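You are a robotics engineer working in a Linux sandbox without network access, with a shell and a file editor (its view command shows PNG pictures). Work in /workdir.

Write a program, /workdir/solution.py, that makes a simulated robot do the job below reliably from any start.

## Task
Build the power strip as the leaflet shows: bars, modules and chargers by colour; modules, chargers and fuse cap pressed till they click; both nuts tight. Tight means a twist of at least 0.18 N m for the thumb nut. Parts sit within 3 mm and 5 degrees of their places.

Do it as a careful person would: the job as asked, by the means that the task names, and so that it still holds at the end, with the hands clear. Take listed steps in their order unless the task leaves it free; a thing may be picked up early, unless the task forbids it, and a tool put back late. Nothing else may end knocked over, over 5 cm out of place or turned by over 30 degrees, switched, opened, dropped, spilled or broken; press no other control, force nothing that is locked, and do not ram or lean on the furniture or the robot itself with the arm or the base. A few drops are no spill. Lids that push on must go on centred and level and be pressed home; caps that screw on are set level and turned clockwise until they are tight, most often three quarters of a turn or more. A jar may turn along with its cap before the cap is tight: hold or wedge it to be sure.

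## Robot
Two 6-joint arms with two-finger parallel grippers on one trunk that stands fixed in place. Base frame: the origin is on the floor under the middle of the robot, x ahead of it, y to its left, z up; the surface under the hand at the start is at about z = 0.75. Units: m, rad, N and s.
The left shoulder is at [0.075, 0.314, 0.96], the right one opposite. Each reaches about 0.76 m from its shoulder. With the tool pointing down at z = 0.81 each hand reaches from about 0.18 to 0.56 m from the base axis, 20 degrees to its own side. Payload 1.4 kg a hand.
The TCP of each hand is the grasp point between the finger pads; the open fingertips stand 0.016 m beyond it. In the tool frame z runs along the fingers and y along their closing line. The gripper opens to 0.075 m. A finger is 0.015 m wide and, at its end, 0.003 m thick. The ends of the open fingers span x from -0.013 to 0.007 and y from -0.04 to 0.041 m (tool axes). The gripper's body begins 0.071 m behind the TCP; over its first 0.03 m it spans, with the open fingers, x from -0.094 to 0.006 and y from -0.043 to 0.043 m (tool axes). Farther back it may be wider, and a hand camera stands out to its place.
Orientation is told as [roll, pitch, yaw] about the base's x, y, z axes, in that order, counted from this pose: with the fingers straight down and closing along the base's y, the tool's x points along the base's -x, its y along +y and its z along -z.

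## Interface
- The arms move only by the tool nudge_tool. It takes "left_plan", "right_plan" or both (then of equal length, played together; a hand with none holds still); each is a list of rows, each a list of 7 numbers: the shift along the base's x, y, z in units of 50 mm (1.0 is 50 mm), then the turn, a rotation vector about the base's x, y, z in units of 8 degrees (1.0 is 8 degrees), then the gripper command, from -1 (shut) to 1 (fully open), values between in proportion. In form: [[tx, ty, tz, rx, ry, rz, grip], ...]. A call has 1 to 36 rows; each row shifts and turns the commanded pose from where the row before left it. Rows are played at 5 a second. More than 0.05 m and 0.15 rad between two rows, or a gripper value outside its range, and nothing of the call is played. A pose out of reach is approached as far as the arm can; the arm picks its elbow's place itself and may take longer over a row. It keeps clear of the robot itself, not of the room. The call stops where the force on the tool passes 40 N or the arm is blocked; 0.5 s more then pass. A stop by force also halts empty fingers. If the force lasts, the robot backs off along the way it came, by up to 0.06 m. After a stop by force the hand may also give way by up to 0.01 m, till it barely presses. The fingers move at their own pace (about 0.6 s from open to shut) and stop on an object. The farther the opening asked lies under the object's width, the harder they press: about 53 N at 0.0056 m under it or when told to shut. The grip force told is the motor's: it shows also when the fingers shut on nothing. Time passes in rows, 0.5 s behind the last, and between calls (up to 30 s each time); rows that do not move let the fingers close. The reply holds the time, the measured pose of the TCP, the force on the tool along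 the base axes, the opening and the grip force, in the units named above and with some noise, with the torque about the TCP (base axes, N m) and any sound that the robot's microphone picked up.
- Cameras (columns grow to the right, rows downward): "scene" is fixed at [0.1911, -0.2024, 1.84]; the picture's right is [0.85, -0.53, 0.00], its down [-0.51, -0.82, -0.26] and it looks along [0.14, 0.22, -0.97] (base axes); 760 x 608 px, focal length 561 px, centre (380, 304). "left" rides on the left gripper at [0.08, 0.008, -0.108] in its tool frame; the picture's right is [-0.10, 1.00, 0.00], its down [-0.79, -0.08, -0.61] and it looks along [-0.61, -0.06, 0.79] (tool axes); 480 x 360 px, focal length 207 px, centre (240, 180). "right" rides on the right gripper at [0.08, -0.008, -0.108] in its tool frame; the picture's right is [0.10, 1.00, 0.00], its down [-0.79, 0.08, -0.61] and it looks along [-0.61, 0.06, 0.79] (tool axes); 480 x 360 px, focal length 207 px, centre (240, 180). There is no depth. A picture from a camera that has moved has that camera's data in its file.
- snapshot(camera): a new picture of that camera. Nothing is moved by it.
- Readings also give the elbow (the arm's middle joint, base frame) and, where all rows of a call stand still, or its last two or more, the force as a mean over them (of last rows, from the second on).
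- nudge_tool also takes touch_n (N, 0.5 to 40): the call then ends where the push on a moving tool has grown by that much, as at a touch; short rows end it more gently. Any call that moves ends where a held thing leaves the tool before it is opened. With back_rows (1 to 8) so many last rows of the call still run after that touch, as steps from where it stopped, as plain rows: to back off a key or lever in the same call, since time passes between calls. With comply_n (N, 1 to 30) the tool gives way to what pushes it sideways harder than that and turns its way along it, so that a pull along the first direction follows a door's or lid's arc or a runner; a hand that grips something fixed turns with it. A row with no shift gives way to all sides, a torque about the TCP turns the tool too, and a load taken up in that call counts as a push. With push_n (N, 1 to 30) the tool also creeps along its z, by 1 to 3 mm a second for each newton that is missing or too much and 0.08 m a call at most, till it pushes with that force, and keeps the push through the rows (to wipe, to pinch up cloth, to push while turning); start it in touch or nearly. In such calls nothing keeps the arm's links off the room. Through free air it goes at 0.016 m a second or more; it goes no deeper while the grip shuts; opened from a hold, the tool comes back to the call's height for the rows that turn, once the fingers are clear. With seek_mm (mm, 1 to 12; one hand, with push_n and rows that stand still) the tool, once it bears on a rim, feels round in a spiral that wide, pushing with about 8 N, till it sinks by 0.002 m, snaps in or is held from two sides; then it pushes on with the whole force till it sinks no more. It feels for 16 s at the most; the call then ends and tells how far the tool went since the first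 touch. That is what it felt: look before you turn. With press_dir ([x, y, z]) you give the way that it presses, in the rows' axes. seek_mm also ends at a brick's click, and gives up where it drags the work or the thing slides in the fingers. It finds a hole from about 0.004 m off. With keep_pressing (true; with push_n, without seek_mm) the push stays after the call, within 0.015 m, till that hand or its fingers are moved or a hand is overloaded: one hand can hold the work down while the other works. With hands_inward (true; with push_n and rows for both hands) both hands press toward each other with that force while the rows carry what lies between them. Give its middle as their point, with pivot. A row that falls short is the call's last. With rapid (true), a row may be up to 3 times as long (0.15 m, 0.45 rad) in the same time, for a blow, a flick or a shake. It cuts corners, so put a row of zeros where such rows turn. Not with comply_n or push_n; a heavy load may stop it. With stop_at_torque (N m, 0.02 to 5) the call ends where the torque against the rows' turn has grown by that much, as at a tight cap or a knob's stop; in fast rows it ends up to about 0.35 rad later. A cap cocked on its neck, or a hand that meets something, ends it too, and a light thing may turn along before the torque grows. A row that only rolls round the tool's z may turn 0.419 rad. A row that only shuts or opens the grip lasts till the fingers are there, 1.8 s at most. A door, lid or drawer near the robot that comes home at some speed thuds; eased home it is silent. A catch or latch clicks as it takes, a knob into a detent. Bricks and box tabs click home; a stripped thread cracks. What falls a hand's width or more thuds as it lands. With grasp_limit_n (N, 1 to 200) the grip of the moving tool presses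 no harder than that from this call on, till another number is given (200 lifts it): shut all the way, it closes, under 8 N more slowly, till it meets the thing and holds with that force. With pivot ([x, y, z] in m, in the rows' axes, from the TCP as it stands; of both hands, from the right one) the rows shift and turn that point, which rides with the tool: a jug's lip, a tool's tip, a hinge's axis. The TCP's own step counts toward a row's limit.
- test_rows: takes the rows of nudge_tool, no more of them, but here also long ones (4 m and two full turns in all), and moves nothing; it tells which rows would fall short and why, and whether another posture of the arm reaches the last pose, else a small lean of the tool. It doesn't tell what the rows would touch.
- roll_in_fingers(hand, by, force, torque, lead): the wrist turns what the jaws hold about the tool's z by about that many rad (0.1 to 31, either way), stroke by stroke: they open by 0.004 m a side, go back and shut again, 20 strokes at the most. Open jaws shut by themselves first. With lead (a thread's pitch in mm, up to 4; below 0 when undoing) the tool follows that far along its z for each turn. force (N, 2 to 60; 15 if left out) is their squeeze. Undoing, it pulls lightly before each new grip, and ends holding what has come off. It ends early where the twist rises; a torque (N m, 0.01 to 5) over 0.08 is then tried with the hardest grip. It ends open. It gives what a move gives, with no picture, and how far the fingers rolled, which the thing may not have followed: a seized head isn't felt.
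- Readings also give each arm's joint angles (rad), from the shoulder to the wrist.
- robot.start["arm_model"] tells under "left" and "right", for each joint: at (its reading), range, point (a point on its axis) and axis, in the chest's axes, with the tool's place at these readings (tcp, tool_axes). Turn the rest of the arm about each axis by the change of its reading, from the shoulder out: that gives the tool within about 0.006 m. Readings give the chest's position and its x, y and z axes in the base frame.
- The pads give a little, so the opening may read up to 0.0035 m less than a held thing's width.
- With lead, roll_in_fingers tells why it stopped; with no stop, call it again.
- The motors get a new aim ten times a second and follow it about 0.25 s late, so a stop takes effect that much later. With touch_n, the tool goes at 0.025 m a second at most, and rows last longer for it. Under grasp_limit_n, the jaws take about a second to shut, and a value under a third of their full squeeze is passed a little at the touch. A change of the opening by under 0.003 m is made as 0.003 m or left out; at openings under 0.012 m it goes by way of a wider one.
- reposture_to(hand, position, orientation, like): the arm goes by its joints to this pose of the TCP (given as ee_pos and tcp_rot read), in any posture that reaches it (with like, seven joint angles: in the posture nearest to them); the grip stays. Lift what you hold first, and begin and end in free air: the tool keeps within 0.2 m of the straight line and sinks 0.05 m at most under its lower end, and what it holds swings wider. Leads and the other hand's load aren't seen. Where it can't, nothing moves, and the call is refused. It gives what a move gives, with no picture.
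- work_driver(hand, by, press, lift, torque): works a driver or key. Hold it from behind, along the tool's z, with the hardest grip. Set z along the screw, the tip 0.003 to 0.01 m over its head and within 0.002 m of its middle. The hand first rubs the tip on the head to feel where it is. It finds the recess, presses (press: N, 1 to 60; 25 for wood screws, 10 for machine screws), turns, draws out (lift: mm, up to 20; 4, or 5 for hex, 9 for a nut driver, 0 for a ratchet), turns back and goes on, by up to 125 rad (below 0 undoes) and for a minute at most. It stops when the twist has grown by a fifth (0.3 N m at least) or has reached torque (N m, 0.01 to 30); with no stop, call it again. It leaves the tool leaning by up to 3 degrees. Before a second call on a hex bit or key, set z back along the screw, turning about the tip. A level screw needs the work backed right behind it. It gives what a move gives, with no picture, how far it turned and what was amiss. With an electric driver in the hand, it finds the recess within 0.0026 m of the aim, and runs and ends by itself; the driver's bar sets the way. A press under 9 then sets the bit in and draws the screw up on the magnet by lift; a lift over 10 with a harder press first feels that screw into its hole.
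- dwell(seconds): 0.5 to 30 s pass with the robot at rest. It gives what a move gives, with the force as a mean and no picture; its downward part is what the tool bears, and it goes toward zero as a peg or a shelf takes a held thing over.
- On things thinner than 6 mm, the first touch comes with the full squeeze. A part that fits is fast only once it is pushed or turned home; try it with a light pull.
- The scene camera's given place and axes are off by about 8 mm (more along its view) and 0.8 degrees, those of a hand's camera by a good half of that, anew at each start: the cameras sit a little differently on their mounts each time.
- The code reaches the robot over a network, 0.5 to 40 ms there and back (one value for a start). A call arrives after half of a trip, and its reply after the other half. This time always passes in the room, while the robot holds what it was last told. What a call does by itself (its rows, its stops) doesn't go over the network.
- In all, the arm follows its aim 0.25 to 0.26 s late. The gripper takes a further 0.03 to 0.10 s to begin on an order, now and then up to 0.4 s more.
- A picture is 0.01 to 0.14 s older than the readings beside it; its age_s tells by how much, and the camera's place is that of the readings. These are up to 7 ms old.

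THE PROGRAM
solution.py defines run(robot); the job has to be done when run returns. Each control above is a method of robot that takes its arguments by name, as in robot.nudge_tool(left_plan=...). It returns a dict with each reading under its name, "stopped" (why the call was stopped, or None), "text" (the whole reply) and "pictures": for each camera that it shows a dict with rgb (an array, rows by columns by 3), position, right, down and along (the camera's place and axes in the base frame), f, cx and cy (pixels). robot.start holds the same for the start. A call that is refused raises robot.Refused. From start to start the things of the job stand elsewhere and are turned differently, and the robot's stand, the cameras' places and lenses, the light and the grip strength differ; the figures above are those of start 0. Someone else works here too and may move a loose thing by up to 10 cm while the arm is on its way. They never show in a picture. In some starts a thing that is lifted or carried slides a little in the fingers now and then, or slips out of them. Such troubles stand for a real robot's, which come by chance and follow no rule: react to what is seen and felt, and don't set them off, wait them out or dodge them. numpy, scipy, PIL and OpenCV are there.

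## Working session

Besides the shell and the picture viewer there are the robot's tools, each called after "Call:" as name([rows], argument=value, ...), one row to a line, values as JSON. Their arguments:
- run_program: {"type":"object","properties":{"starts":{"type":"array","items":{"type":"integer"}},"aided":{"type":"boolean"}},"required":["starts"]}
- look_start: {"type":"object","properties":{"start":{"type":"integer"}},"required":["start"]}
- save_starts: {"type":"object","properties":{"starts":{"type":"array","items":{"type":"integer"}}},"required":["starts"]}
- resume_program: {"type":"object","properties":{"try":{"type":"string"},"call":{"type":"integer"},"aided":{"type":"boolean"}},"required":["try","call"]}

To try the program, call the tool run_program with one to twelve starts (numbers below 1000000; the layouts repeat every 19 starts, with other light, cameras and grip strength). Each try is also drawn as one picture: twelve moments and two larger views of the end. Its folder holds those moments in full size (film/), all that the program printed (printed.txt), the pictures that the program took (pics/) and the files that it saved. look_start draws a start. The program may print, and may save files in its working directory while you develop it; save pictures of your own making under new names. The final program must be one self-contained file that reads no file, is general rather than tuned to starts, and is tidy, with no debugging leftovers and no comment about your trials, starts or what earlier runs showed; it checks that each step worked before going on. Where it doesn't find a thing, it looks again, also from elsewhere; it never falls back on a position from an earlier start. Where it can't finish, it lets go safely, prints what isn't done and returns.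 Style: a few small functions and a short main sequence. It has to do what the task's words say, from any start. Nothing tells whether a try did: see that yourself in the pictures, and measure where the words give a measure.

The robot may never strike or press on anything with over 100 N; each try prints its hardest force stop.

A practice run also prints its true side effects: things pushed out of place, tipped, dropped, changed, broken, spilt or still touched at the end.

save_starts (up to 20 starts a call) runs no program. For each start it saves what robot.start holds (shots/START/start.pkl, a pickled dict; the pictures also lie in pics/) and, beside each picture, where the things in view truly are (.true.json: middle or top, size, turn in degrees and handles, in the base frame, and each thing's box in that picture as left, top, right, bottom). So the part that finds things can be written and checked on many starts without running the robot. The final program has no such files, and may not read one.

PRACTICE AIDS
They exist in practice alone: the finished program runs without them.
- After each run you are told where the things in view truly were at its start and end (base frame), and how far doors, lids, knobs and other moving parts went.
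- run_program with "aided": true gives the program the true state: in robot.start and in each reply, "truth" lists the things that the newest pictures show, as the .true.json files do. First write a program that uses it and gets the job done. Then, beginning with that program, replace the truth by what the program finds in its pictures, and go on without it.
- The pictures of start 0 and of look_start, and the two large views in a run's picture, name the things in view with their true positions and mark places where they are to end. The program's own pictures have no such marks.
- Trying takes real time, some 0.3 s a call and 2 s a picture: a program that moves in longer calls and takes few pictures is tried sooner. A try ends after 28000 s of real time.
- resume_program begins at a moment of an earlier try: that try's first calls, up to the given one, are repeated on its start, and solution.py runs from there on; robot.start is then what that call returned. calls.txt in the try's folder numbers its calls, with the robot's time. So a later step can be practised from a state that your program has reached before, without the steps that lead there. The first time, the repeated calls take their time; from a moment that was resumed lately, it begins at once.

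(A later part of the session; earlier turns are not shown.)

```bash
cd /workdir && cat src/dbg.py src/z_main.py
```

```text
import pickle, copy
_LOG = []
_TW = []
_SHOTS = []
np.set_printoptions(precision=1, suppress=True, linewidth=200)
_print = print
def print(*a, **k):
    if a[:1] != ("Trouble:",): _print(*a, **k)
def note(*a):
    if not _LOG: _LOG.append(open('log.txt', 'w'))
    a = [(x / doubt(1, 1)) if isinstance(x, np.ndarray) and x.shape == (6,) else round(float(x), 4) if isinstance(x, (float, np.floating)) else x for x in a]
    print(*a, file=_LOG[0], flush=True)
_CALLS = [0]
_TRUTH = {}
class Spy:
    def __init__(s, r): s.r = r; s.start = r.start; s.Refused = r.Refused
    def __getattr__(s, n):
        def f(**k):
            _CALLS[0] += 1
            r = getattr(s.r, n)(**k)
            if 'truth' in r: _TRUTH['t'] = r['truth']
            return r
        return f
def played(arm, rows, options, reply):
    extra = [l for l in reply['text'].split('\n') if not l.startswith(('left_', 'right_', 'chest', 'clock', 'left joints', 'right joints'))]
    note('#%d' % _CALLS[0], reply['clock'], arm.name[0], len(rows), options or '', 'at', arm.where()[:3, 3] * 1e3, 'lag', gap(arm.aim, arm.reading)[:3] * 1e3, 'F', arm.force, 'w', arm.width * 1e3, *(['felt', gap(arm.felt_aim(), arm.aim)] if size(gap(arm.felt_aim(), arm.aim)[:3]) > 0.009 else []), *extra)
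def shot(rig, arm, picture):
    w = rig.world
    _SHOTS.append(dict(call=_CALLS[0], arm=arm.name, pic={**picture, 'rgb': cv2.imencode('.png', picture['rgb'])[1]}, truth=_TRUTH.get('t'), cov=w.cov.astype(np.float64),
        arms=[{k: copy.copy(v) if k != 'held' else (w.parts.index(v) if v else None) for k, v in a.__dict__.items()} for a in w.arms],
        parts=[dict(name=p.name, local=p.local.copy(), slot=p.slot, parent=None if p.parent is None else (w.arms + w.parts).index(p.parent)) for p in w.parts]))
    note('#%d' % _CALLS[0], 'shot', len(_SHOTS) - 1, arm.name)
    with open('shots.pkl', 'ab') as f: pickle.dump(_SHOTS[-1], f)
    _SHOTS[-1] = None


import io, base64
class _P(pickle.Pickler):
    def persistent_id(s, o):
        if isinstance(o, type) and globals().get(o.__name__) is o and o.__module__ == World.__module__: return ('g', o.__name__)
        if o is SHADED_BAR: return ('g', 'SHADED_BAR')
        if o is FALLEN_FUSE: return ('g', 'FALLEN_FUSE')
        if isinstance(o, Shape): return ('s', [k for k, v in SHAPES.items() if v is o][0])
        if isinstance(o, Spy): return ('r', 0)
def keep(name, *state):
    with open('state_%d_%s.pkl' % (_CALLS[0], name.replace(' ', '_')), 'wb') as f: _P(f).dump((_CALLS[0], state))
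    import resource; note('KEEP', _CALLS[0], name, 'RSS', resource.getrusage(resource.RUSAGE_SELF).ru_maxrss // 1024, 'cpu', round(time.process_time()))
def revive(robot, data):
    class U(pickle.Unpickler):
        def persistent_load(s, p): return globals()[p[1]] if p[0] == 'g' else SHAPES[p[1]] if p[0] == 's' else robot
    _CALLS[0], state = U(io.BytesIO(data)).load()
    return state
_NM = {'strip chassis': 'chassis', 'module deck': 'deck', 'fuse module': 'black module', 'lamp module': 'grey module', 'usb module': 'green module', 'cartridge fuse': 'fuse'}
def _nm(n): return _NM.get(n, n.replace(' bus', '').replace(' socket', '').replace(' test', ''))
def told(part):
    c = apply(part.where(), (part.shape.low + part.shape.high) / 2)
    m = sorted([t for t in _TRUTH.get('t') or [] if _nm(t['name']) == part.name], key=lambda t: size(c - t['centre']))
    note('  TRUE', part.name, 'est', c * 1e3, round(heading(part.where()[:3, 0]), 1), 'true', {k: v for k, v in m[0].items() if k not in ('name', 'box')} if m else None)

_DROP = {}
def inject(rig, arm, part, T):
    rng = _DROP.get('rng')
    if not rng or part.kind not in _DROP['kinds'] or part.failed or rng.random() > _DROP['p']: return
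    park(rig, rig.other(arm)); joints = route(rig.world, arm, T)
    k = int(rng.integers(2, 10))
    aims = [arm.aim]
    for q in joints[:k + 2]: aims += lerp(aims[-1], moved(forward(arm.side, q), arm.trim), 0.049, 0.149)
    steps = [gap(b, a) for a, b in zip(aims, aims[1:])]
    if len(steps) > 30: rig.send(arm, steps[:-30][:36]); steps = steps[-30:]
    rows = [[*map(float, s / doubt(50, 8)), -1.0 if i < len(steps) - 3 else float(min(2 * (arm.held_width + 0.006) / OPEN - 1, 1))] for i, s in enumerate(steps)]
    rig.world.read(rig.robot.nudge_tool(**{arm.name + '_plan': rows})); arm.aim = aims[-1]
    rig.grip(arm, 0)
    note('DROP', part.name, k, len(joints), part.where()[:3, 3] * 1e3, 'on chassis', (inv(rig.chassis.where()) @ part.where())[:3, 3] * 1e3, arm.width)
    rig.robot.snapshot(camera='scene'); told(part); rig.view(arm); told(part)
    raise Trouble('dropped')
def run(robot):
    robot = Spy(robot)
    try:
        if _STATE: rig, = revive(robot, _STATE)
        else:
            rig = Rig(robot); assert attempt(rig, take_stock); rig.steps = leaflet_steps(rig); keep('stock', rig); note('MISSING', [p.name for p in rig.kit if p not in rig.world.parts])
        while rig.steps and attempt(rig, install_next, rig.steps): pass
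        attempt(rig, withdraw)
        print('left', len(rig.steps), rig.steps[:1] and rig.steps[0][0].name)
    except Exception as e:
        import traceback; note(traceback.format_exc()); print('EXC', repr(e)[:200])
```

```bash
cd /workdir && cat src/i_plan.py && sed -n 1,149p src/e_arm.py
```

```text
# ---------------------------------------------------------------- planning

def box_points(low, high, spacing):
    points = np.stack(np.meshgrid(*[np.linspace(a, b, int((b - a) / spacing) + 2) for a, b in zip(low, high)]), -1)
    return points[((points == low) | (points == high)).any(-1)] * MM


def finger_points():
    rows = [[z] + [np.interp(z, FINGER_LEVELS[:, 0], column) for column in FINGER_LEVELS.T[1:]] for z in np.arange(16, -66, -4.5)]
    return np.array([(x, side * y, z) for z, far, close, *faces in rows for y in faces for side in ENDS
                     for x in np.linspace(far, close, int((close - far) / 6) + 2)]) * MM


# The robot's chest, with as much of the space under it as a hand rises when it lifts a part.
CHEST_LOW, CHEST_HIGH = np.array([(-0.163, -0.45, 0.78), (0.163, 0.45, 0.88)])
SIGHT_LINE = np.linspace((80, 0, -108), (0, 0, 16), 16) * MM
FINGER_POINTS = finger_points()
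BULK_POINTS = np.vstack([box_points((-94, -46, -101), (6, 46, -69), 13), box_points((-80, -36, -210), (-8, 36, -101), 25),
                         box_points((-94, -43, -66), (-80, 43, -54), 15),
                         apply(shifted(80, 0, -108) @ turned(Y, -37.6), box_points((-22, -31, -30), (7, 31, 2), 13))])


def fingers_at(opening):
    return FINGER_POINTS + np.sign(FINGER_POINTS) * Y * opening / 2


def body_room(places):
    """How far these points stay from the robot's chest and shoulders."""
    chest = np.maximum(CHEST_LOW - places, places - CHEST_HIGH).max(1).min()
    return min(chest, size(np.abs(places[:, :2]) - (0.06, 0.3)).min() - 0.055)


def overhang(places):
    """How far these points have to move ahead to be well in front of the robot's chest."""
    return ((CHEST_HIGH[0] + 0.025 - places[..., 0]) * (np.abs(places) < CHEST_HIGH + 0.02).all(-1)).max(-1)


class Relief:
    """The heights of all known things over the table, in cells of a millimetre."""

    def __init__(self, world, without=()):
        heights = np.full((900, 1500), TABLE, np.float32)
        solids = [apply(part.where(), solid) for part in world.parts if part not in without for solid in part.shape.solids]
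        solids += [apply(part.homes[0], STAND) for part in world.parts if part.fitted and part.kind in ("deck", "plate")]
        for solid in sorted(solids, key=lambda solid: solid[:, 2].max()):
            cv2.fillConvexPoly(heights, cv2.convexHull(self.cells(solid)[:, ::-1].copy()), solid[:, 2].max())
        self.heights = {0: heights}

    def cells(self, points):
        return np.clip((points[..., :2] - GRID[0, 0]) / MM + 0.5, 0, [899, 1499]).astype(np.int32)

    def room(self, poses, points, margin):
        """How high the points stay, at each pose, over whatever lies within the margin (mm) of them."""
        if margin not in self.heights:
            around = cv2.getStructuringElement(cv2.MORPH_ELLIPSE, (2 * margin + 1,) * 2)
            self.heights[margin] = cv2.dilate(self.heights[0], around)
        if len(poses) > 500:
            return np.concatenate([self.room(half, points, margin) for half in np.array_split(poses, 2)])
        places = apply_each(poses, points)
        cells = self.cells(places)
        return (places[..., 2] - self.heights[margin][cells[..., 0], cells[..., 1]]).min(1)


# How each kind is gripped: the closing line as a turn of the part's y, the width, the middle of the pads and a cost.
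HOLDS = {
    "bar": [(np.eye(4), 3, (0, 0, z), cost) for z, cost in ((3, 0), (5, 1), (7, 2.5))]
    + [(turned(X, -90), 18, (0, y, 0), cost) for y, cost in ((3, -0.9), (5.5, -0.5), (7.5, 0.5), (8.5, 1.5), (9.5, 2.5))],
    "deck": [(np.eye(4), 56, (0, 0, z), cost) for z, cost in ((2, 0), (5, 1))]
    + [(turned(Z, 90), 5, (0, y, z), 2 * z - 22 + abs(y) / 20) for y in (-10, 0, 10) for z in (14, 15.5)],
    "plate": [(np.eye(4), 58, (0, 0, z), cost) for z, cost in ((2, 0), (5, 1), (9, 20))]
    + [(turned(Z, 90), 8.7, (0, 0, z), cost) for z, cost in ((4, 3), (7, 12), (9, 20))],
    "module": [(turned(Z, yaw), 40, (0, 0, z), cost) for yaw in (0, 90) for z, cost in ((22, 0), (25, 1))],
    "block": [(turned(Z, yaw), width, (0, 0, z), cost) for yaw, width in ((0, 56), (90, 34)) for z, cost in ((13, 0), (16, 0.5))],
    "nut": [(turned(Z, 11.25 * k), (28.6, 28, 26.4, 28)[k % 4], (0, 0, z), cost + (3, 4, 0, 4)[k % 4])
            for k in range(16) for z, cost in ((12, 0), (15, 0.5), (19, 3))],
    "fuse": [(turned(Z, yaw), 6.3, (0, 0, 29), 0) for yaw in range(0, 180, 20)]
    + [(np.eye(4), 6.3, (-x, 0, 31), x) for x in (6, 7, 8)],
    "cap": [(turned(Z, yaw), 20.3, (0, 0, z), cost) for yaw in range(0, 180, 15) for z, cost in ((16, 0), (21, 1))],
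    "charger": [(turned(Z, yaw), width, (x, 0, z), abs(z - 28) / 8 + abs(x) / 4) for yaw, width in ((0, 33), (90, 22))
                for z in (10, 19, 28, 37) for x in ((0,) if yaw else (-8, -4, 0, 4, 8))]
    + [(turned(X, 90), 44, (x, 0, 22), 4) for x in (-13, 13)]}
# The holds for parts that have to be turned upright; the last of each kind only serves to free a wedged part.
FALLEN_HOLDS = {
    "module": [(turned(Z, yaw), 44, (0, 0, z), cost) for yaw in (0, 90) for z, cost in ((8, 0), (4, 1))]
    + [(turned(X, 90), 30, (0, 0, 15), 0)],
    "block": [(turned(Z, yaw), width, (0, 0, 10), 0) for yaw, width in ((0, 56), (90, 34))]
    + [(turned(X, 90), 20, (0, 0, 10), 0)],
    "nut": [(turned(Z, yaw), 26.4, (0, 0, z), 0) for yaw in np.arange(22.5, 180, 45) for z in (5, 11)]
    + [(turned(X, 90), 17, (0, 0, 8.5), 0)],
    "cap": [(turned(Z, yaw), 20.3, (0, 0, z), 0) for yaw in range(0, 180, 10) for z in (9, 15)]
    + [(turned(X, 90), 24, (0, 0, 12), 0)]}
PAD, BAR_HEIGHT = shifted(0, 0, 8), 18 * MM
# How much wider than a part the fingers may open, each with the room (mm) that they then need.
GAPES = ((14 * MM, 4), (9 * MM, 2), (5 * MM, 1))


class Grasps:
    """All ways to hold a part: the tool's pose in its frame, the width between the fingers, and a cost.

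    A bar taken with the hand leaning sideways tips to lie flat between the pads, so it is then held otherwise than taken."""

    def __init__(self, part, alongs=None):
        alongs = alongs or {"bar": range(-64, 65, 32), "plate": (-50, 0, 50)}.get(part.kind, (0,))
        bar_rolls = range(-10, 11) if part.tipped() else range(-42, 43, 3)
        rolls = {"bar": bar_rolls, "deck": range(-9, 10, 3), "plate": (-6, 0, 6)}.get(part.kind, (0,))
        all_round = part.kind == "charger" or tilt(part.where()) > 35
        pitches = range(-42, 43, 6) if part.long else range(-175, 181, 5) if all_round else range(-42, 61, 3)
        shorts = {"nut": (0, 5), "cap": (0, 5), "module": (0, -10)}.get(part.kind, (0,))
        holds = (FALLEN_HOLDS if part.fallen() else HOLDS)[part.kind]
        hands, rows = np.array([turned(Y, -pitch) @ DOWN @ inv(PAD) for pitch in pitches]), []
        for (line, width, middle, cost), along, flip, roll, short in product(holds, alongs, (0, 180), rolls, shorts):
            pads = shifted(along) @ shifted(*middle) @ line @ turned(Z, flip) @ shifted(-short)
            pinch = shifted(z=(1 - middle[2]) / 2 * (width == 3))
            taken = pads @ pinch @ turned(X, roll) @ inv(pinch) @ hands
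            cost += abs(along) * (1 + cost) / 25 + 1.5 * abs(short) + abs(roll) * (3 if width == 18 else 0.5)
            rows += zip(taken, pads @ hands if width == 3 else taken, repeat(width * MM), cost + np.abs(pitches) * (width == 18))
        self.taken, self.held, self.widths, self.costs = map(np.array, zip(*rows))


def raised(poses, height):
    poses = np.array(poses)
    poses[..., 2, 3] += height
    return poses


def reach_costs(arm, hands, lift=0.045, spare=False):
    """The cost of working at each of these tool poses; infinite beyond the arm's reach.

    Spare reach lets a hand follow a bar that swings."""
    q, above = arm.joints_for(hands), arm.joints_for(raised(hands, lift))
    room = np.minimum(joint_room(q), joint_room(above))
    lean, stretch = np.arccos(np.clip(-hands[..., 2, 2], -1, 1)), np.maximum(45 * DEG - q[..., 2], 0)
    cost = (lean / (30 * DEG)) ** 2 + 2 * np.maximum(1 - room / (20 * DEG), 0) ** 2 + 0.1 * q[..., 5] ** 2
    cost += (stretch / (6 * DEG)) ** 2 + spare * np.interp(q[..., 2], [45 * DEG, 60 * DEG], [1.5, 0])
    return np.where((room > 2 * DEG) & (lean < 62 * DEG) & (q[..., 0] * arm.side > -1.15) & (q[..., 1] > 0), cost, np.inf)


def crowd_costs(relief, hands, widths):
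    """The cost of the open hand's nearness to other things; infinite where it would touch them."""
    costs = np.interp(relief.room(hands, BULK_POINTS, 7), [0, 5 * MM, 18 * MM], [18, 3, 0], np.inf)
    for width in np.unique(widths):
        chosen = np.flatnonzero((widths == width) & np.isfinite(costs))
        clear = [relief.room(hands[chosen], fingers_at(width + extra), margin) > 0.7 * MM for extra, margin in GAPES]
        costs[chosen] += np.select(clear, [0, 0.5, 2], np.inf)
        for index in chosen[hands[chosen, 0, 3] < 0.35]:
            room = body_room(apply(hands[index], np.vstack([fingers_at(width + 0.014), BULK_POINTS])))
            costs[index] += np.interp(room, [2 * MM, 14 * MM, 28 * MM], [40, 8, 0], np.inf)
            costs[index] += 100 * overhang(apply(hands[index], SIGHT_LINE))
    return costs


def hand_costs(arms, relief, hands, width, lift=0.0):
    """For each arm, the cost of having the hand at each of these poses."""
    costs = np.array([reach_costs(arm, hands, lift) for arm in arms])
    open_ = np.isfinite(costs).any(0)
    costs[:, open_] += crowd_costs(relief, hands[open_], np.full(open_.sum(), width))
    return costs


def cheapest_way(world, part, grasps, goals, stops):
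    """The cheapest chain of carries from where a part lies to a goal, by way of the stops.

    Gives its first carry: the arm, the grasp, and the number of the goal or stop at which it ends."""
    places, relief = np.array([part.where(), *goals, *stops]), Relief(world, [part])
    holds = [grasps.taken] + [grasps.held] * (len(places) - 1)
    needs = [(1, 0.015)] + [(2, 0.045, part.kind == "bar" and not part.tipped())] * len(goals) + [(1, 0.03)] * len(stops)
    costs = np.array([[weight * reach_costs(arm, place @ hold, *need) + (np.inf if arm.held else grasps.costs / 2)
                       for arm in world.arms] for place, hold, (weight, *need) in zip(places, holds, needs)], np.float32)
    costs[0] += 5 * sum(size((places[0] @ grasps.taken - failed)[:, :3, :3]).max(1) < 0.25 for failed in part.failed)
    checked = set()
    while True:
        reached, carries = np.r_[0, np.full(len(places) - 1, np.inf)], {0: []}
        for _ in range(3):
            taken = reached[:, None, None] + costs
            total = (taken.min(0) + costs).reshape(len(places), -1) + 3 * (1 + len(part.homes))
            for end in np.flatnonzero(total.min(1) < reached):
                arm, grasp = divmod(total[end].argmin(), len(grasps.held))
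                start = taken[:, arm, grasp].argmin()
                reached[end], carries[end] = total[end].min(), carries[start] + [(arm, grasp, end)]
        goal = 1 + reached[1:1 + len(goals)].argmin()
        if goal not in carries:
            if part.parent not in world.arms:
                part.stuck += 1
                world.forget(part)
            raise Trouble("no hand can bring it to its place")
        fresh = {0, *[end for _, _, end in carries[goal]]} - checked
        if not fresh:
            arm, grasp, end = carries[goal][0]
            note("way", part.name, reached[goal], [(int(a), int(g), int(e)) for a, g, e in carries[goal]], len(goals), len(checked))  #D
            return world.arms[arm], (grasps.taken[grasp], grasps.held[grasp], grasps.widths[grasp]), end - 1
        for index in fresh:
            open_ = np.flatnonzero(np.isfinite(costs[index]).any(0))
            costs[index][:, open_] += crowd_costs(relief, places[index] @ holds[index][open_], grasps.widths[open_])
        checked |= fresh


def route(world, arm, T):
    """Readings along the lowest way to a tool pose that passes clear over everything, and in front of the robot's chest."""
    relief, goal = Relief(world, [arm.held]), arm.joints_for(T)
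    load = [apply(arm.held.local, arm.held.shape.points[::5])] if arm.held else []
    points = np.vstack([fingers_at(max(arm.width, arm.opening))[::3], BULK_POINTS, *load])
    count = int(np.abs((goal - arm.q) * [2, 2, 2, 1.3, 1.3, 1]).max() / (0.08 if arm.held else 0.12)) + 1
    level = np.array([arm.where(q) for q in np.linspace(arm.q, goal, count + 1)])
    level[:, 0, 3] += overhang(apply_each(level, points))
    needed = np.maximum((0.035 if arm.held and arm.held.long else 0.018) - relief.room(level, points, 18), 0)
    lifts = np.minimum(np.maximum.accumulate(needed), np.maximum.accumulate(needed[::-1])[::-1])
    poses = np.array([arm.where(), level[0], *raised(level, lifts), level[-1], arm.where(goal)])
    joints = arm.joints_for(poses[1:][np.abs(np.diff(poses, axis=0)).max((1, 2)) > 2 * MM][:-1])
    joints[:, 3:] = np.clip(joints, JOINT_LOW + 0.02, JOINT_HIGH - 0.02)[:, 3:]
    note("route", arm.name, count, lifts.max(), relief.room(np.array([arm.where(q) for q in [*joints, goal]]), points, 4).min())  #D
    return [*joints, goal]


# ---------------------------------------------------------------- arms

DOWN = pose(axes=np.diag([-1.0, 1.0, -1.0]))
UPPER_ARM, FOREARM, ELBOW_BEND, WRIST = 0.264, np.hypot(0.245, 0.06), np.arctan2(0.06, 0.245), 0.074
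WRIST_TO_TOOL = np.array([0.044, 0, 0.1663])
JOINT_LOW, JOINT_HIGH = np.array([[-2.0, -1.0, 0.45, -1.535, -1.535, -2.059], [2.0, 2.059, 2.75, 1.535, 1.535, 2.059]])
FRICTION, STIFFNESS = np.array([0.13, 0.35, 0.3, 0.25, 0.25, 0.27]) * DEG, np.array([80, 80, 80, 10, 10, 10])
OPEN = 0.075


def forward(side, q):
    """Tool pose for the joint angles, which all count about the base's positive axes when the tool hangs down."""
    elbow, pitch = q[1] + q[2] - ELBOW_BEND, q[1] + q[2] + q[3] - np.pi
    out = 0.02 + UPPER_ARM * np.sin(q[1]) + FOREARM * np.sin(elbow) - WRIST * np.sin(pitch)
    up = UPPER_ARM * np.cos(q[1]) + FOREARM * np.cos(elbow) - WRIST * np.cos(pitch)
    axes = turn(Z * q[0]) @ turn(Y * pitch) @ turn(X * q[4]) @ turn(Z * q[5]) @ DOWN[:3, :3]
    return pose(axes @ WRIST_TO_TOOL + [0.06 + out * np.cos(q[0]), 0.3 * side + out * np.sin(q[0]), 0.96 + up], axes)


def backward(side, T):
    """Joint angles for one or many tool poses; beyond its reach the arm comes out stretched."""
    wrist = T[..., :3, 3] - T[..., :3, :3] @ WRIST_TO_TOOL - [0.06, 0.3 * side, 0.96]
    heading = np.arctan2(wrist[..., 1], wrist[..., 0])
    cos, sin, axes = np.cos(heading)[..., None], np.sin(heading)[..., None], T[..., :3, :3] @ DOWN[:3, :3]
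    ahead, left = cos * axes[..., 0, :] + sin * axes[..., 1, :], cos * axes[..., 1, :] - sin * axes[..., 0, :]
    pitch = np.arctan2(ahead[..., 2], axes[..., 2, 2])
    out, up = size(wrist[..., :2]) - 0.02 + WRIST * np.sin(pitch), wrist[..., 2] + WRIST * np.cos(pitch)
    bend = np.arccos(np.clip((out ** 2 + up ** 2 - UPPER_ARM ** 2 - FOREARM ** 2) / (2 * UPPER_ARM * FOREARM), -1, 0.996))
    shoulder = np.arctan2(out, up) - np.arctan2(FOREARM * np.sin(bend), UPPER_ARM + FOREARM * np.cos(bend))
    return np.stack([heading, shoulder, bend + ELBOW_BEND, pitch - shoulder - bend - ELBOW_BEND + np.pi,
                     np.arcsin(np.clip(-left[..., 2], -1, 1)), np.arctan2(left[..., 0], left[..., 1])], -1)


def joint_room(q):
    return np.minimum(q - JOINT_LOW, JOINT_HIGH - q).min(-1)


def hand_pose(place, yaw=0.0, pitch=0.0, roll=0.0):
    """Fingers down, then pitched so that they point away from the camera's side, then turned; in degrees."""
    return pose(place) @ turned(Z, yaw) @ turned(X, roll) @ turned(Y, -pitch) @ DOWN


class Arm:
    """An arm's readings, and its estimated errors: of its base, joint zeros, sag, play and tool, and a passing rest."""
    ERRORS = np.r_[doubt((3, 5, 6), 0.6), np.array([0.6, 0.8, 0.8, 3.5, 1.5, 1.8, 0.5, 0.5, 0.5, 0.05]) * DEG,
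                   doubt((0.7, 0.7, 2), 0.3), doubt(0.9, 0.2)]

    def __init__(self, name, start):
        self.name, self.side = name, 1 if name == "left" else -1
        self.error, self.play, self.q, self.slot = np.zeros(len(self.ERRORS)), 0.0, np.zeros(6), None
        self.read(start)
        picture = start["pictures"][name]
        axes = Rotation.from_matrix(np.c_[picture["right"], picture["down"], picture["along"]]).as_matrix()
        self.mount = inv(self.reading) @ pose(picture["position"], axes)
        self.aim, self.trim, self.opening, self.held, self.held_width = self.reading, np.zeros(6), OPEN, None, 0.0

    def read(self, reply):
        axes = Rotation.from_euler("xyz", reply[self.name + "_tcp_rot"]).as_matrix()
        self.reading = pose(reply[self.name + "_ee_pos"], axes) @ DOWN
        q = backward(self.side, self.reading)
        self.play, self.q = np.clip(self.play + (q[0] - self.q[0]) / (0.15 * DEG), -1, 1), q
        self.width = reply[self.name + "_gripper_width"]
        self.force = np.array(reply.get(self.name + "_mean force", reply[self.name + "_ft_force"]))
        self.torque = np.array(reply[self.name + "_ft_torque"])

    def bent(self, q, e):
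        """How far the joints truly stand from their readings."""
        q1, q2, q3, q4 = np.moveaxis(q[..., 1:5], -1, 0)
        slack, shoulder = -(0.12 * DEG + e[15]) * self.play, DEG + e[12] * (np.sin(q1) - 0.7)
        wrist = (0.7 * DEG + e[13]) * np.sin(q1 + q2 + q3), -(0.9 * DEG + e[14]) * np.sin(q4)
        return e[6:12] + np.stack(np.broadcast_arrays(slack, shoulder, 0, *wrist, 0), -1)

    def base(self, e):
        foot = pose([0.06, 0.3 * self.side, 0.92])
        return moved(foot, np.r_[0, 0, 0, e[3:6] - Y * 1.2 * DEG]) @ inv(foot)

    def shift(self, q, e, sense):
        """The shift that offsets most of the wrist's error; it fades as the elbow straightens."""
        full = e[:3] + X * 0.21 * e[9]
        out = full[0] * np.cos(q[..., 0]) + full[1] * np.sin(q[..., 0])
        most = 0.017 * (q[..., 2] - ELBOW_BEND - sense * np.sign(out) * 4 * DEG)
        return full * np.clip(most / (np.abs(out) + 1e-9), 0, 1)[..., None]

    def where(self, q=None, error=None):
        """Where the tool truly is at these joint readings."""
        q, e = self.q if q is None else q, self.error if error is None else error
        T = self.base(e) @ forward(self.side, q + self.bent(q, e)) @ moved(np.eye(4), e[16:22])
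        return moved(T, e[22:] + np.r_[self.shift(q, e, 1), 0, 0, 0])

    def joints_for(self, poses):
        """The joint readings at which the tool truly has this pose, or each of these."""
        e, poses = self.error, np.array(poses)
        poses[..., :3, 3] -= e[22:25]
        poses[..., :3, :3] = turn(-e[25:]) @ poses[..., :3, :3]
        poses = inv(self.base(e)) @ poses @ inv(moved(np.eye(4), e[16:22]))
        poses[..., :3, 3] -= self.shift(backward(self.side, poses), e, -1)
        q = backward(self.side, poses)
        return q - self.bent(q - self.bent(q, e), e)

    def strain(self, wrench):
        """How far the soft joints must be aimed ahead for the tool to exert this force and torque."""
        levers = np.array([gap(forward(self.side, self.q + 1e-5 * e), forward(self.side, self.q)) for e in np.eye(6)]) / 1e-5
        return levers @ wrench / STIFFNESS

    def felt_aim(self):
        """Where the motors aim, to judge by their upright effort; the rest is mostly friction."""
        return forward(self.side, self.q - self.strain(np.r_[self.force * Z, self.torque * Z]))

    def slopes(self, count):
        slopes, here = np.zeros((6, count)), self.where()
        nudged = np.array([self.where(error=self.error + 1e-5 * e) for e in np.eye(len(self.error))])
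        spins = nudged[:, :3, :3] @ here[:3, :3].T
        slopes[:, self.slot] = np.c_[nudged[:, :3, 3] - here[:3, 3], spins[:, [2, 0, 1], [1, 2, 0]]].T / 1e-5
        return slopes

    def absorb(self, step):
        self.error = self.error + step

    def hand(self):
        """The gripper's shapes in the tool's frame."""
        return [(PALM, np.eye(4))] + [(FINGERS[side], pose(Y * side * self.width / 2)) for side in ENDS]


def finger_edges(view, width, mount):
    counts = (size(np.diff(FINGER_OUTLINE, axis=0)) / MM).astype(int) + 2
    pairs = list(zip(FINGER_OUTLINE, FINGER_OUTLINE[1:], counts))
    points = np.vstack([a + (b - a) * (np.arange(n)[:, None] + 0.5) / n for a, b, n in pairs]) + Y * width / 2
    tangents = np.vstack([np.tile(b - a, (n, 1)) for a, b, n in pairs])
    points, tangents = np.vstack([points, points * [1, -1, 1]]), np.vstack([-tangents, tangents * [1, -1, 1]])
    across = unit(np.cross(apply(inv(mount), points), tangents @ mount[:3, :3])[:, :2])
    return Edges(view, points, across, np.tile([0.5, 0, 0], (len(points), 1)))


def fit_mount(shots, told):
    """The camera's true place on the hand, from pictures of the fingers at several openings, and how well it fits."""
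    spread = doubt(6, 0.5)
    draws = np.random.default_rng(2).normal(size=(4000, 6)) * doubt(6, 0.01)
    poses = np.linalg.inv(many_moved(told, draws))
    mount = inv(poses[np.argmax(sum(finger_edges(view, width, told).scores(poses, 3.0) for view, width in shots))])
    for reach in (6, 5, 4, 3, 2, 2, 1.5, 1.5):
        found = [finger_edges(view, width, mount).offsets(inv(mount), reach) for view, width in shots]
        offset, weight, slope = map(np.concatenate, zip(*found))
        slope = -slope @ both(mount[:3, :3].T) @ carried(mount, np.eye(4))
        weight = 3 * weight / (1 + (3 * offset / reach) ** 2)
        mount = moved(mount, np.linalg.solve(slope.T @ (slope * weight[:, None]) + np.diag(spread ** -2),
                                             slope.T @ (weight * offset) + gap(told, mount) / spread ** 2))
    return mount, np.mean((weight > 0) & (np.abs(offset) < 0.8))
```

```bash
cd /workdir && grep -l "robot's body" runs/0[4-7]*/log.txt | while read f; do echo $f $(grep -c "robot's body" $f); done; ./st 070_start50 "robot's body" 12 | cut -c1-420
```

```text
runs/070_start42/log.txt 1
runs/070_start50/log.txt 64
runs/071_start59/log.txt 7
#1279 1917.6 r 8 at [379.8 -101. 845.9] lag [-50.6 -32. -49.8] F [1.8 0.7 12.5] w 21.1 right hand out of reach, approached as far as the arm can: row 3 (row 3: the arm would meet the robot's body; sho
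#1281 1919.3 r 12 at [379.8 -101. 845.9] lag [-51.7 -32.5 -50.6] F [1.7 0.6 12.7] w 21.1 right hand out of reach, approached as far as the arm can: row 1 (row 1: the arm would meet the robot's body; s
#1283 1921.0 r 14 at [379.8 -101. 845.9] lag [-49. -30.2 -48.4] F [1.7 0.7 12.1] w 21.1 right hand out of reach, approached as far as the arm can: row 1 (row 1: the arm would meet the robot's body; sh
#1285 1922.7 r 15 at [379.8 -101. 845.9] lag [-50.7 -31.9 -49.9] F [1.8 0.8 12.5] w 21.1 right hand out of reach, approached as far as the arm can: row 1 (row 1: the arm would meet the robot's body; s
#1286 1925.4 r 6 at [380.1 -99.2 847.9] lag [-12. -8.5 -15.1] F [4.5 1.2 0.7] w 21.1 felt [9.5 6.7 12. 2.4 -2.6 -0.9]
#1287 1926.5 r 3 at [380.1 -98.6 848.4] lag [-2.2 -1.1 -2.8] F [5.7 1.7 -4.1] w 21.1 felt [16.9 10. 22.6 3.4 -4.6 -1. ]
PRESSED False 34 [-1.4 -3.1 4.4 -0.4 1. 0. ]
#1288 1927.7 r 3 at [376.7 -100.4 855.8] lag [8.2 1.5 8.8] F [4.7 2.2 -5.6] w 21.1 felt [11.4 10.2 17.9 4. -3.5 -0.6]
 off 12.2 [0.6 -7.4 11.7 -1.8 0.4 0.2] [-0. 0.] True [4.7 2.2 -5.6]
#1291 1930.3 r 4 at [378.8 -102.3 844.3] lag [-1.5 -2.1 -6.6] F [4.2 0.7 -1.3] w 21.1 felt [6.3 4.5 12.5 2.5 -1.4 -1.1]
 off [2.3 -1.1 0.2 -1.1 0.2 -0.6]
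#1293 1932.2 r 10 at [376.4 -103.3 842.4] lag [-52.3 -31.9 -49.4] F [0.3 -0.4 13.3] w 21.1 right hand out of reach, approached as far as the arm can: row 7 (row 7: the arm would meet the robot's body;
```

```bash
cd /workdir && cat t100.py | head -40; ls runs/070_start50/*.pkl | tail -30; grep -n "robot's body" runs/070_start42/log.txt runs/071_start59/log.txt | cut -c1-330; grep -m1 "robot's body" runs/070_start50/log.txt
```

```text
# offline: how does turn_up progress for fallen parts?
from lib import *
import sys,glob,time
S=sol('src/z_main.py'); S.note=lambda *a:None
def state(f):
    import io
    class U(pickle.Unpickler):
        def persistent_load(s,p): return getattr(S,p[1]) if p[0]=='g' else S.SHAPES[p[1]] if p[0]=='s' else None
    return U(open(f,'rb')).load()[1][0]
if __name__=='__main__':
  rng=np.random.default_rng(int(sys.argv[1]))
  def pick(rig,arm,part,taken,held,width):
    part.homes+=[part.where()]; part.parent,part.local=arm,S.inv(held); arm.held,arm.width=part,width
    pick.info='lean%3.0f w%2.0f'%(180-S.tilt(part.homes[-1]@taken),width*1e3)
  def set_down(rig,arm,T):
    part=arm.held; pick.info+=' ->lean%3.0f tilt%4.0f gap%2.0f'%(180-S.tilt(T@S.inv(part.local)),S.tilt(T),(S.apply(T,part.shape.corners)[:,2].min()-S.TABLE)*1e3)
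    arm.held=None; part.parent=None
    t=S.tilt(T); goal=0 if t<(55 if part.kind=='nut' else 40) else 90 if t<130 else 180
    ax=np.cross(S.Z,T[:3,2]); ax/=np.linalg.norm(ax)+1e-9
    R=S.turn(ax*(goal-t)*S.DEG)@T[:3,:3]
    part.local=S.pose([*T[:2,3],0])@S.lying(part.shape,S.pose(axes=R))
  S.pick,S.set_down,S.examine=pick,set_down,lambda *a:True
  for name in sys.argv[2:]:
   for k in range(8):
    run=rng.choice(glob.glob('runs/065_*')); 
    fs=sorted(glob.glob(run+'/state_*'),key=lambda f:int(f.split('state_')[1].split('_')[0]))
    i=[j for j,f in enumerate(fs) if 'over_'+name.replace(' ','_') in f][0]
    while 'trouble' in fs[i-1]: i-=1
    rig=state(fs[i-1]); part=[p for p in rig.kit if p.name==name][0]
    T=part.where(); ax=S.turned(S.Y,180) if k%2 else S.turned(S.Y,90)@S.turned(S.Z,22.5*(part.kind=='nut'))
    if part.kind=='block' and k%2: ax=S.turned(S.X,90)
    R=S.turned(S.Z,rng.uniform(0,360))@S.lying(part.shape,ax)
    part.local=S.pose([*(T[:2,3]-S.apply(R,part.shape.middle)[:2]),0])@R; part.homes=[T]
    print(name,run[-3:],(T[:2,3]*1e3).round(),'tilt',round(S.tilt(part.where())),end=': '); t0=time.time()
    for n in range(4):
        if not part.fallen(): print('OK',end=''); break
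        try: S.turn_up(rig,part); print('['+pick.info+']',end=' ')
        except S.Trouble as e: print(e,end=''); break
    print(' %.1fs'%(time.time()-t0))
runs/070_start50/state_260_over_black_module.pkl
runs/070_start50/state_285_black_module.pkl
runs/070_start50/state_301_trouble.pkl
runs/070_start50/state_330_over_grey_module.pkl
runs/070_start50/state_352_grey_module.pkl
runs/070_start50/state_386_trouble.pkl
runs/070_start50/state_415_over_white_module.pkl
runs/070_start50/state_440_white_module.pkl
runs/070_start50/state_456_trouble.pkl
runs/070_start50/state_48_stock.pkl
runs/070_start50/state_510_over_red_module.pkl
runs/070_start50/state_538_red_module.pkl
runs/070_start50/state_571_trouble.pkl
runs/070_start50/state_60_over_brown_bar.pkl
runs/070_start50/state_626_over_blue_module.pkl
runs/070_start50/state_648_blue_module.pkl
runs/070_start50/state_683_trouble.pkl
runs/070_start50/state_712_over_green_module.pkl
runs/070_start50/state_731_green_module.pkl
runs/070_start50/state_748_trouble.pkl
runs/070_start50/state_776_over_end_block.pkl
runs/070_start50/state_807_end_block.pkl
runs/070_start50/state_823_trouble.pkl
runs/070_start50/state_850_over_end_block.pkl
runs/070_start50/state_878_end_block.pkl
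runs/070_start50/state_895_trouble.pkl
runs/070_start50/state_920_over_face_plate.pkl
runs/070_start50/state_978_face_plate.pkl
runs/070_start50/state_97_brown_bar.pkl
runs/070_start50/state_993_trouble.pkl
runs/070_start42/log.txt:5062:#1128 1801.8 r 8  at [376.9  43.4 837.7] lag [-36.8 -38.7 -62. ] F [ 2.9  1.9 12.1] w 21.1 right hand out of reach, approached as far as the arm can: row 4 (row 4: the arm would meet the robot's body; short by 0.013 m and 0.035 rad) heard: snap
runs/071_start59/log.txt:4504:#1219 1901.4 l 26  at [219.  277.9 822.7] lag [-0.2 -0.3  0.3] F [ 0.6  0.1 -0.2] w 51.0 left hand out of reach, approached as far as the arm can: row 8 (row 8: the arm would meet the robot's body; short by 0.002 m and 0.07 rad)
runs/071_start59/log.txt:4508:#1222 1904.6 l 19  at [244.  275.4 806.8] lag [-0.   0.1 -0.1] F [0.4 0.  0.1] w 40.0 left hand out of reach, approached as far as the arm can: row 8 (row 8: the arm would meet the robot's body; short by 0.002 m and 0.105 rad)
runs/071_start59/log.txt:4510:#1224 1906.3 l 12  at [244.  275.4 806.8] lag [ 0.1 -0.2  0.1] F [ 0.5  0.4 -0.2] w 40.0 left hand out of reach, approached as far as the arm can: row 1 (row 1: the arm would meet the robot's body; short by 0.004 m and 0.122 rad)
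runs/071_start59/log.txt:4512:#1226 1907.9 l 12  at [244.  275.4 806.8] lag [ 0.  0. -0.] F [0.3 0.1 0. ] w 40.0 left hand out of reach, approached as far as the arm can: row 1 (row 1: the arm would meet the robot's body; short by 0.004 m and 0.122 rad)
runs/071_start59/log.txt:4514:#1228 1909.5 l 12  at [244.  275.4 806.8] lag [ 0.  -0.2  0.2] F [ 0.3  0.3 -0.2] w 40.0 left hand out of reach, approached as far as the arm can: row 1 (row 1: the arm would meet the robot's body; short by 0.004 m and 0.122 rad)
runs/071_start59/log.txt:4516:#1230 1911.2 l 12  at [244.  275.4 806.8] lag [ 0. -0.  0.] F [ 0.6  0.3 -0. ] w 40.0 left hand out of reach, approached as far as the arm can: row 1 (row 1: the arm would meet the robot's body; short by 0.005 m and 0.122 rad)
runs/071_start59/log.txt:4518:#1232 1912.8 l 12  at [244.  275.4 806.8] lag [ 0.  -0.2  0.3] F [ 0.4  0.1 -0.2] w 40.0 left hand out of reach, approached as far as the arm can: row 1 (row 1: the arm would meet the robot's body; short by 0.005 m and 0.122 rad)
#1279 1917.6 r 8  at [ 379.8 -101.   845.9] lag [-50.6 -32.  -49.8] F [ 1.8  0.7 12.5] w 21.1 right hand out of reach, approached as far as the arm can: row 3 (row 3: the arm would meet the robot's body; short by 0.009 m and 0.035 rad)
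```

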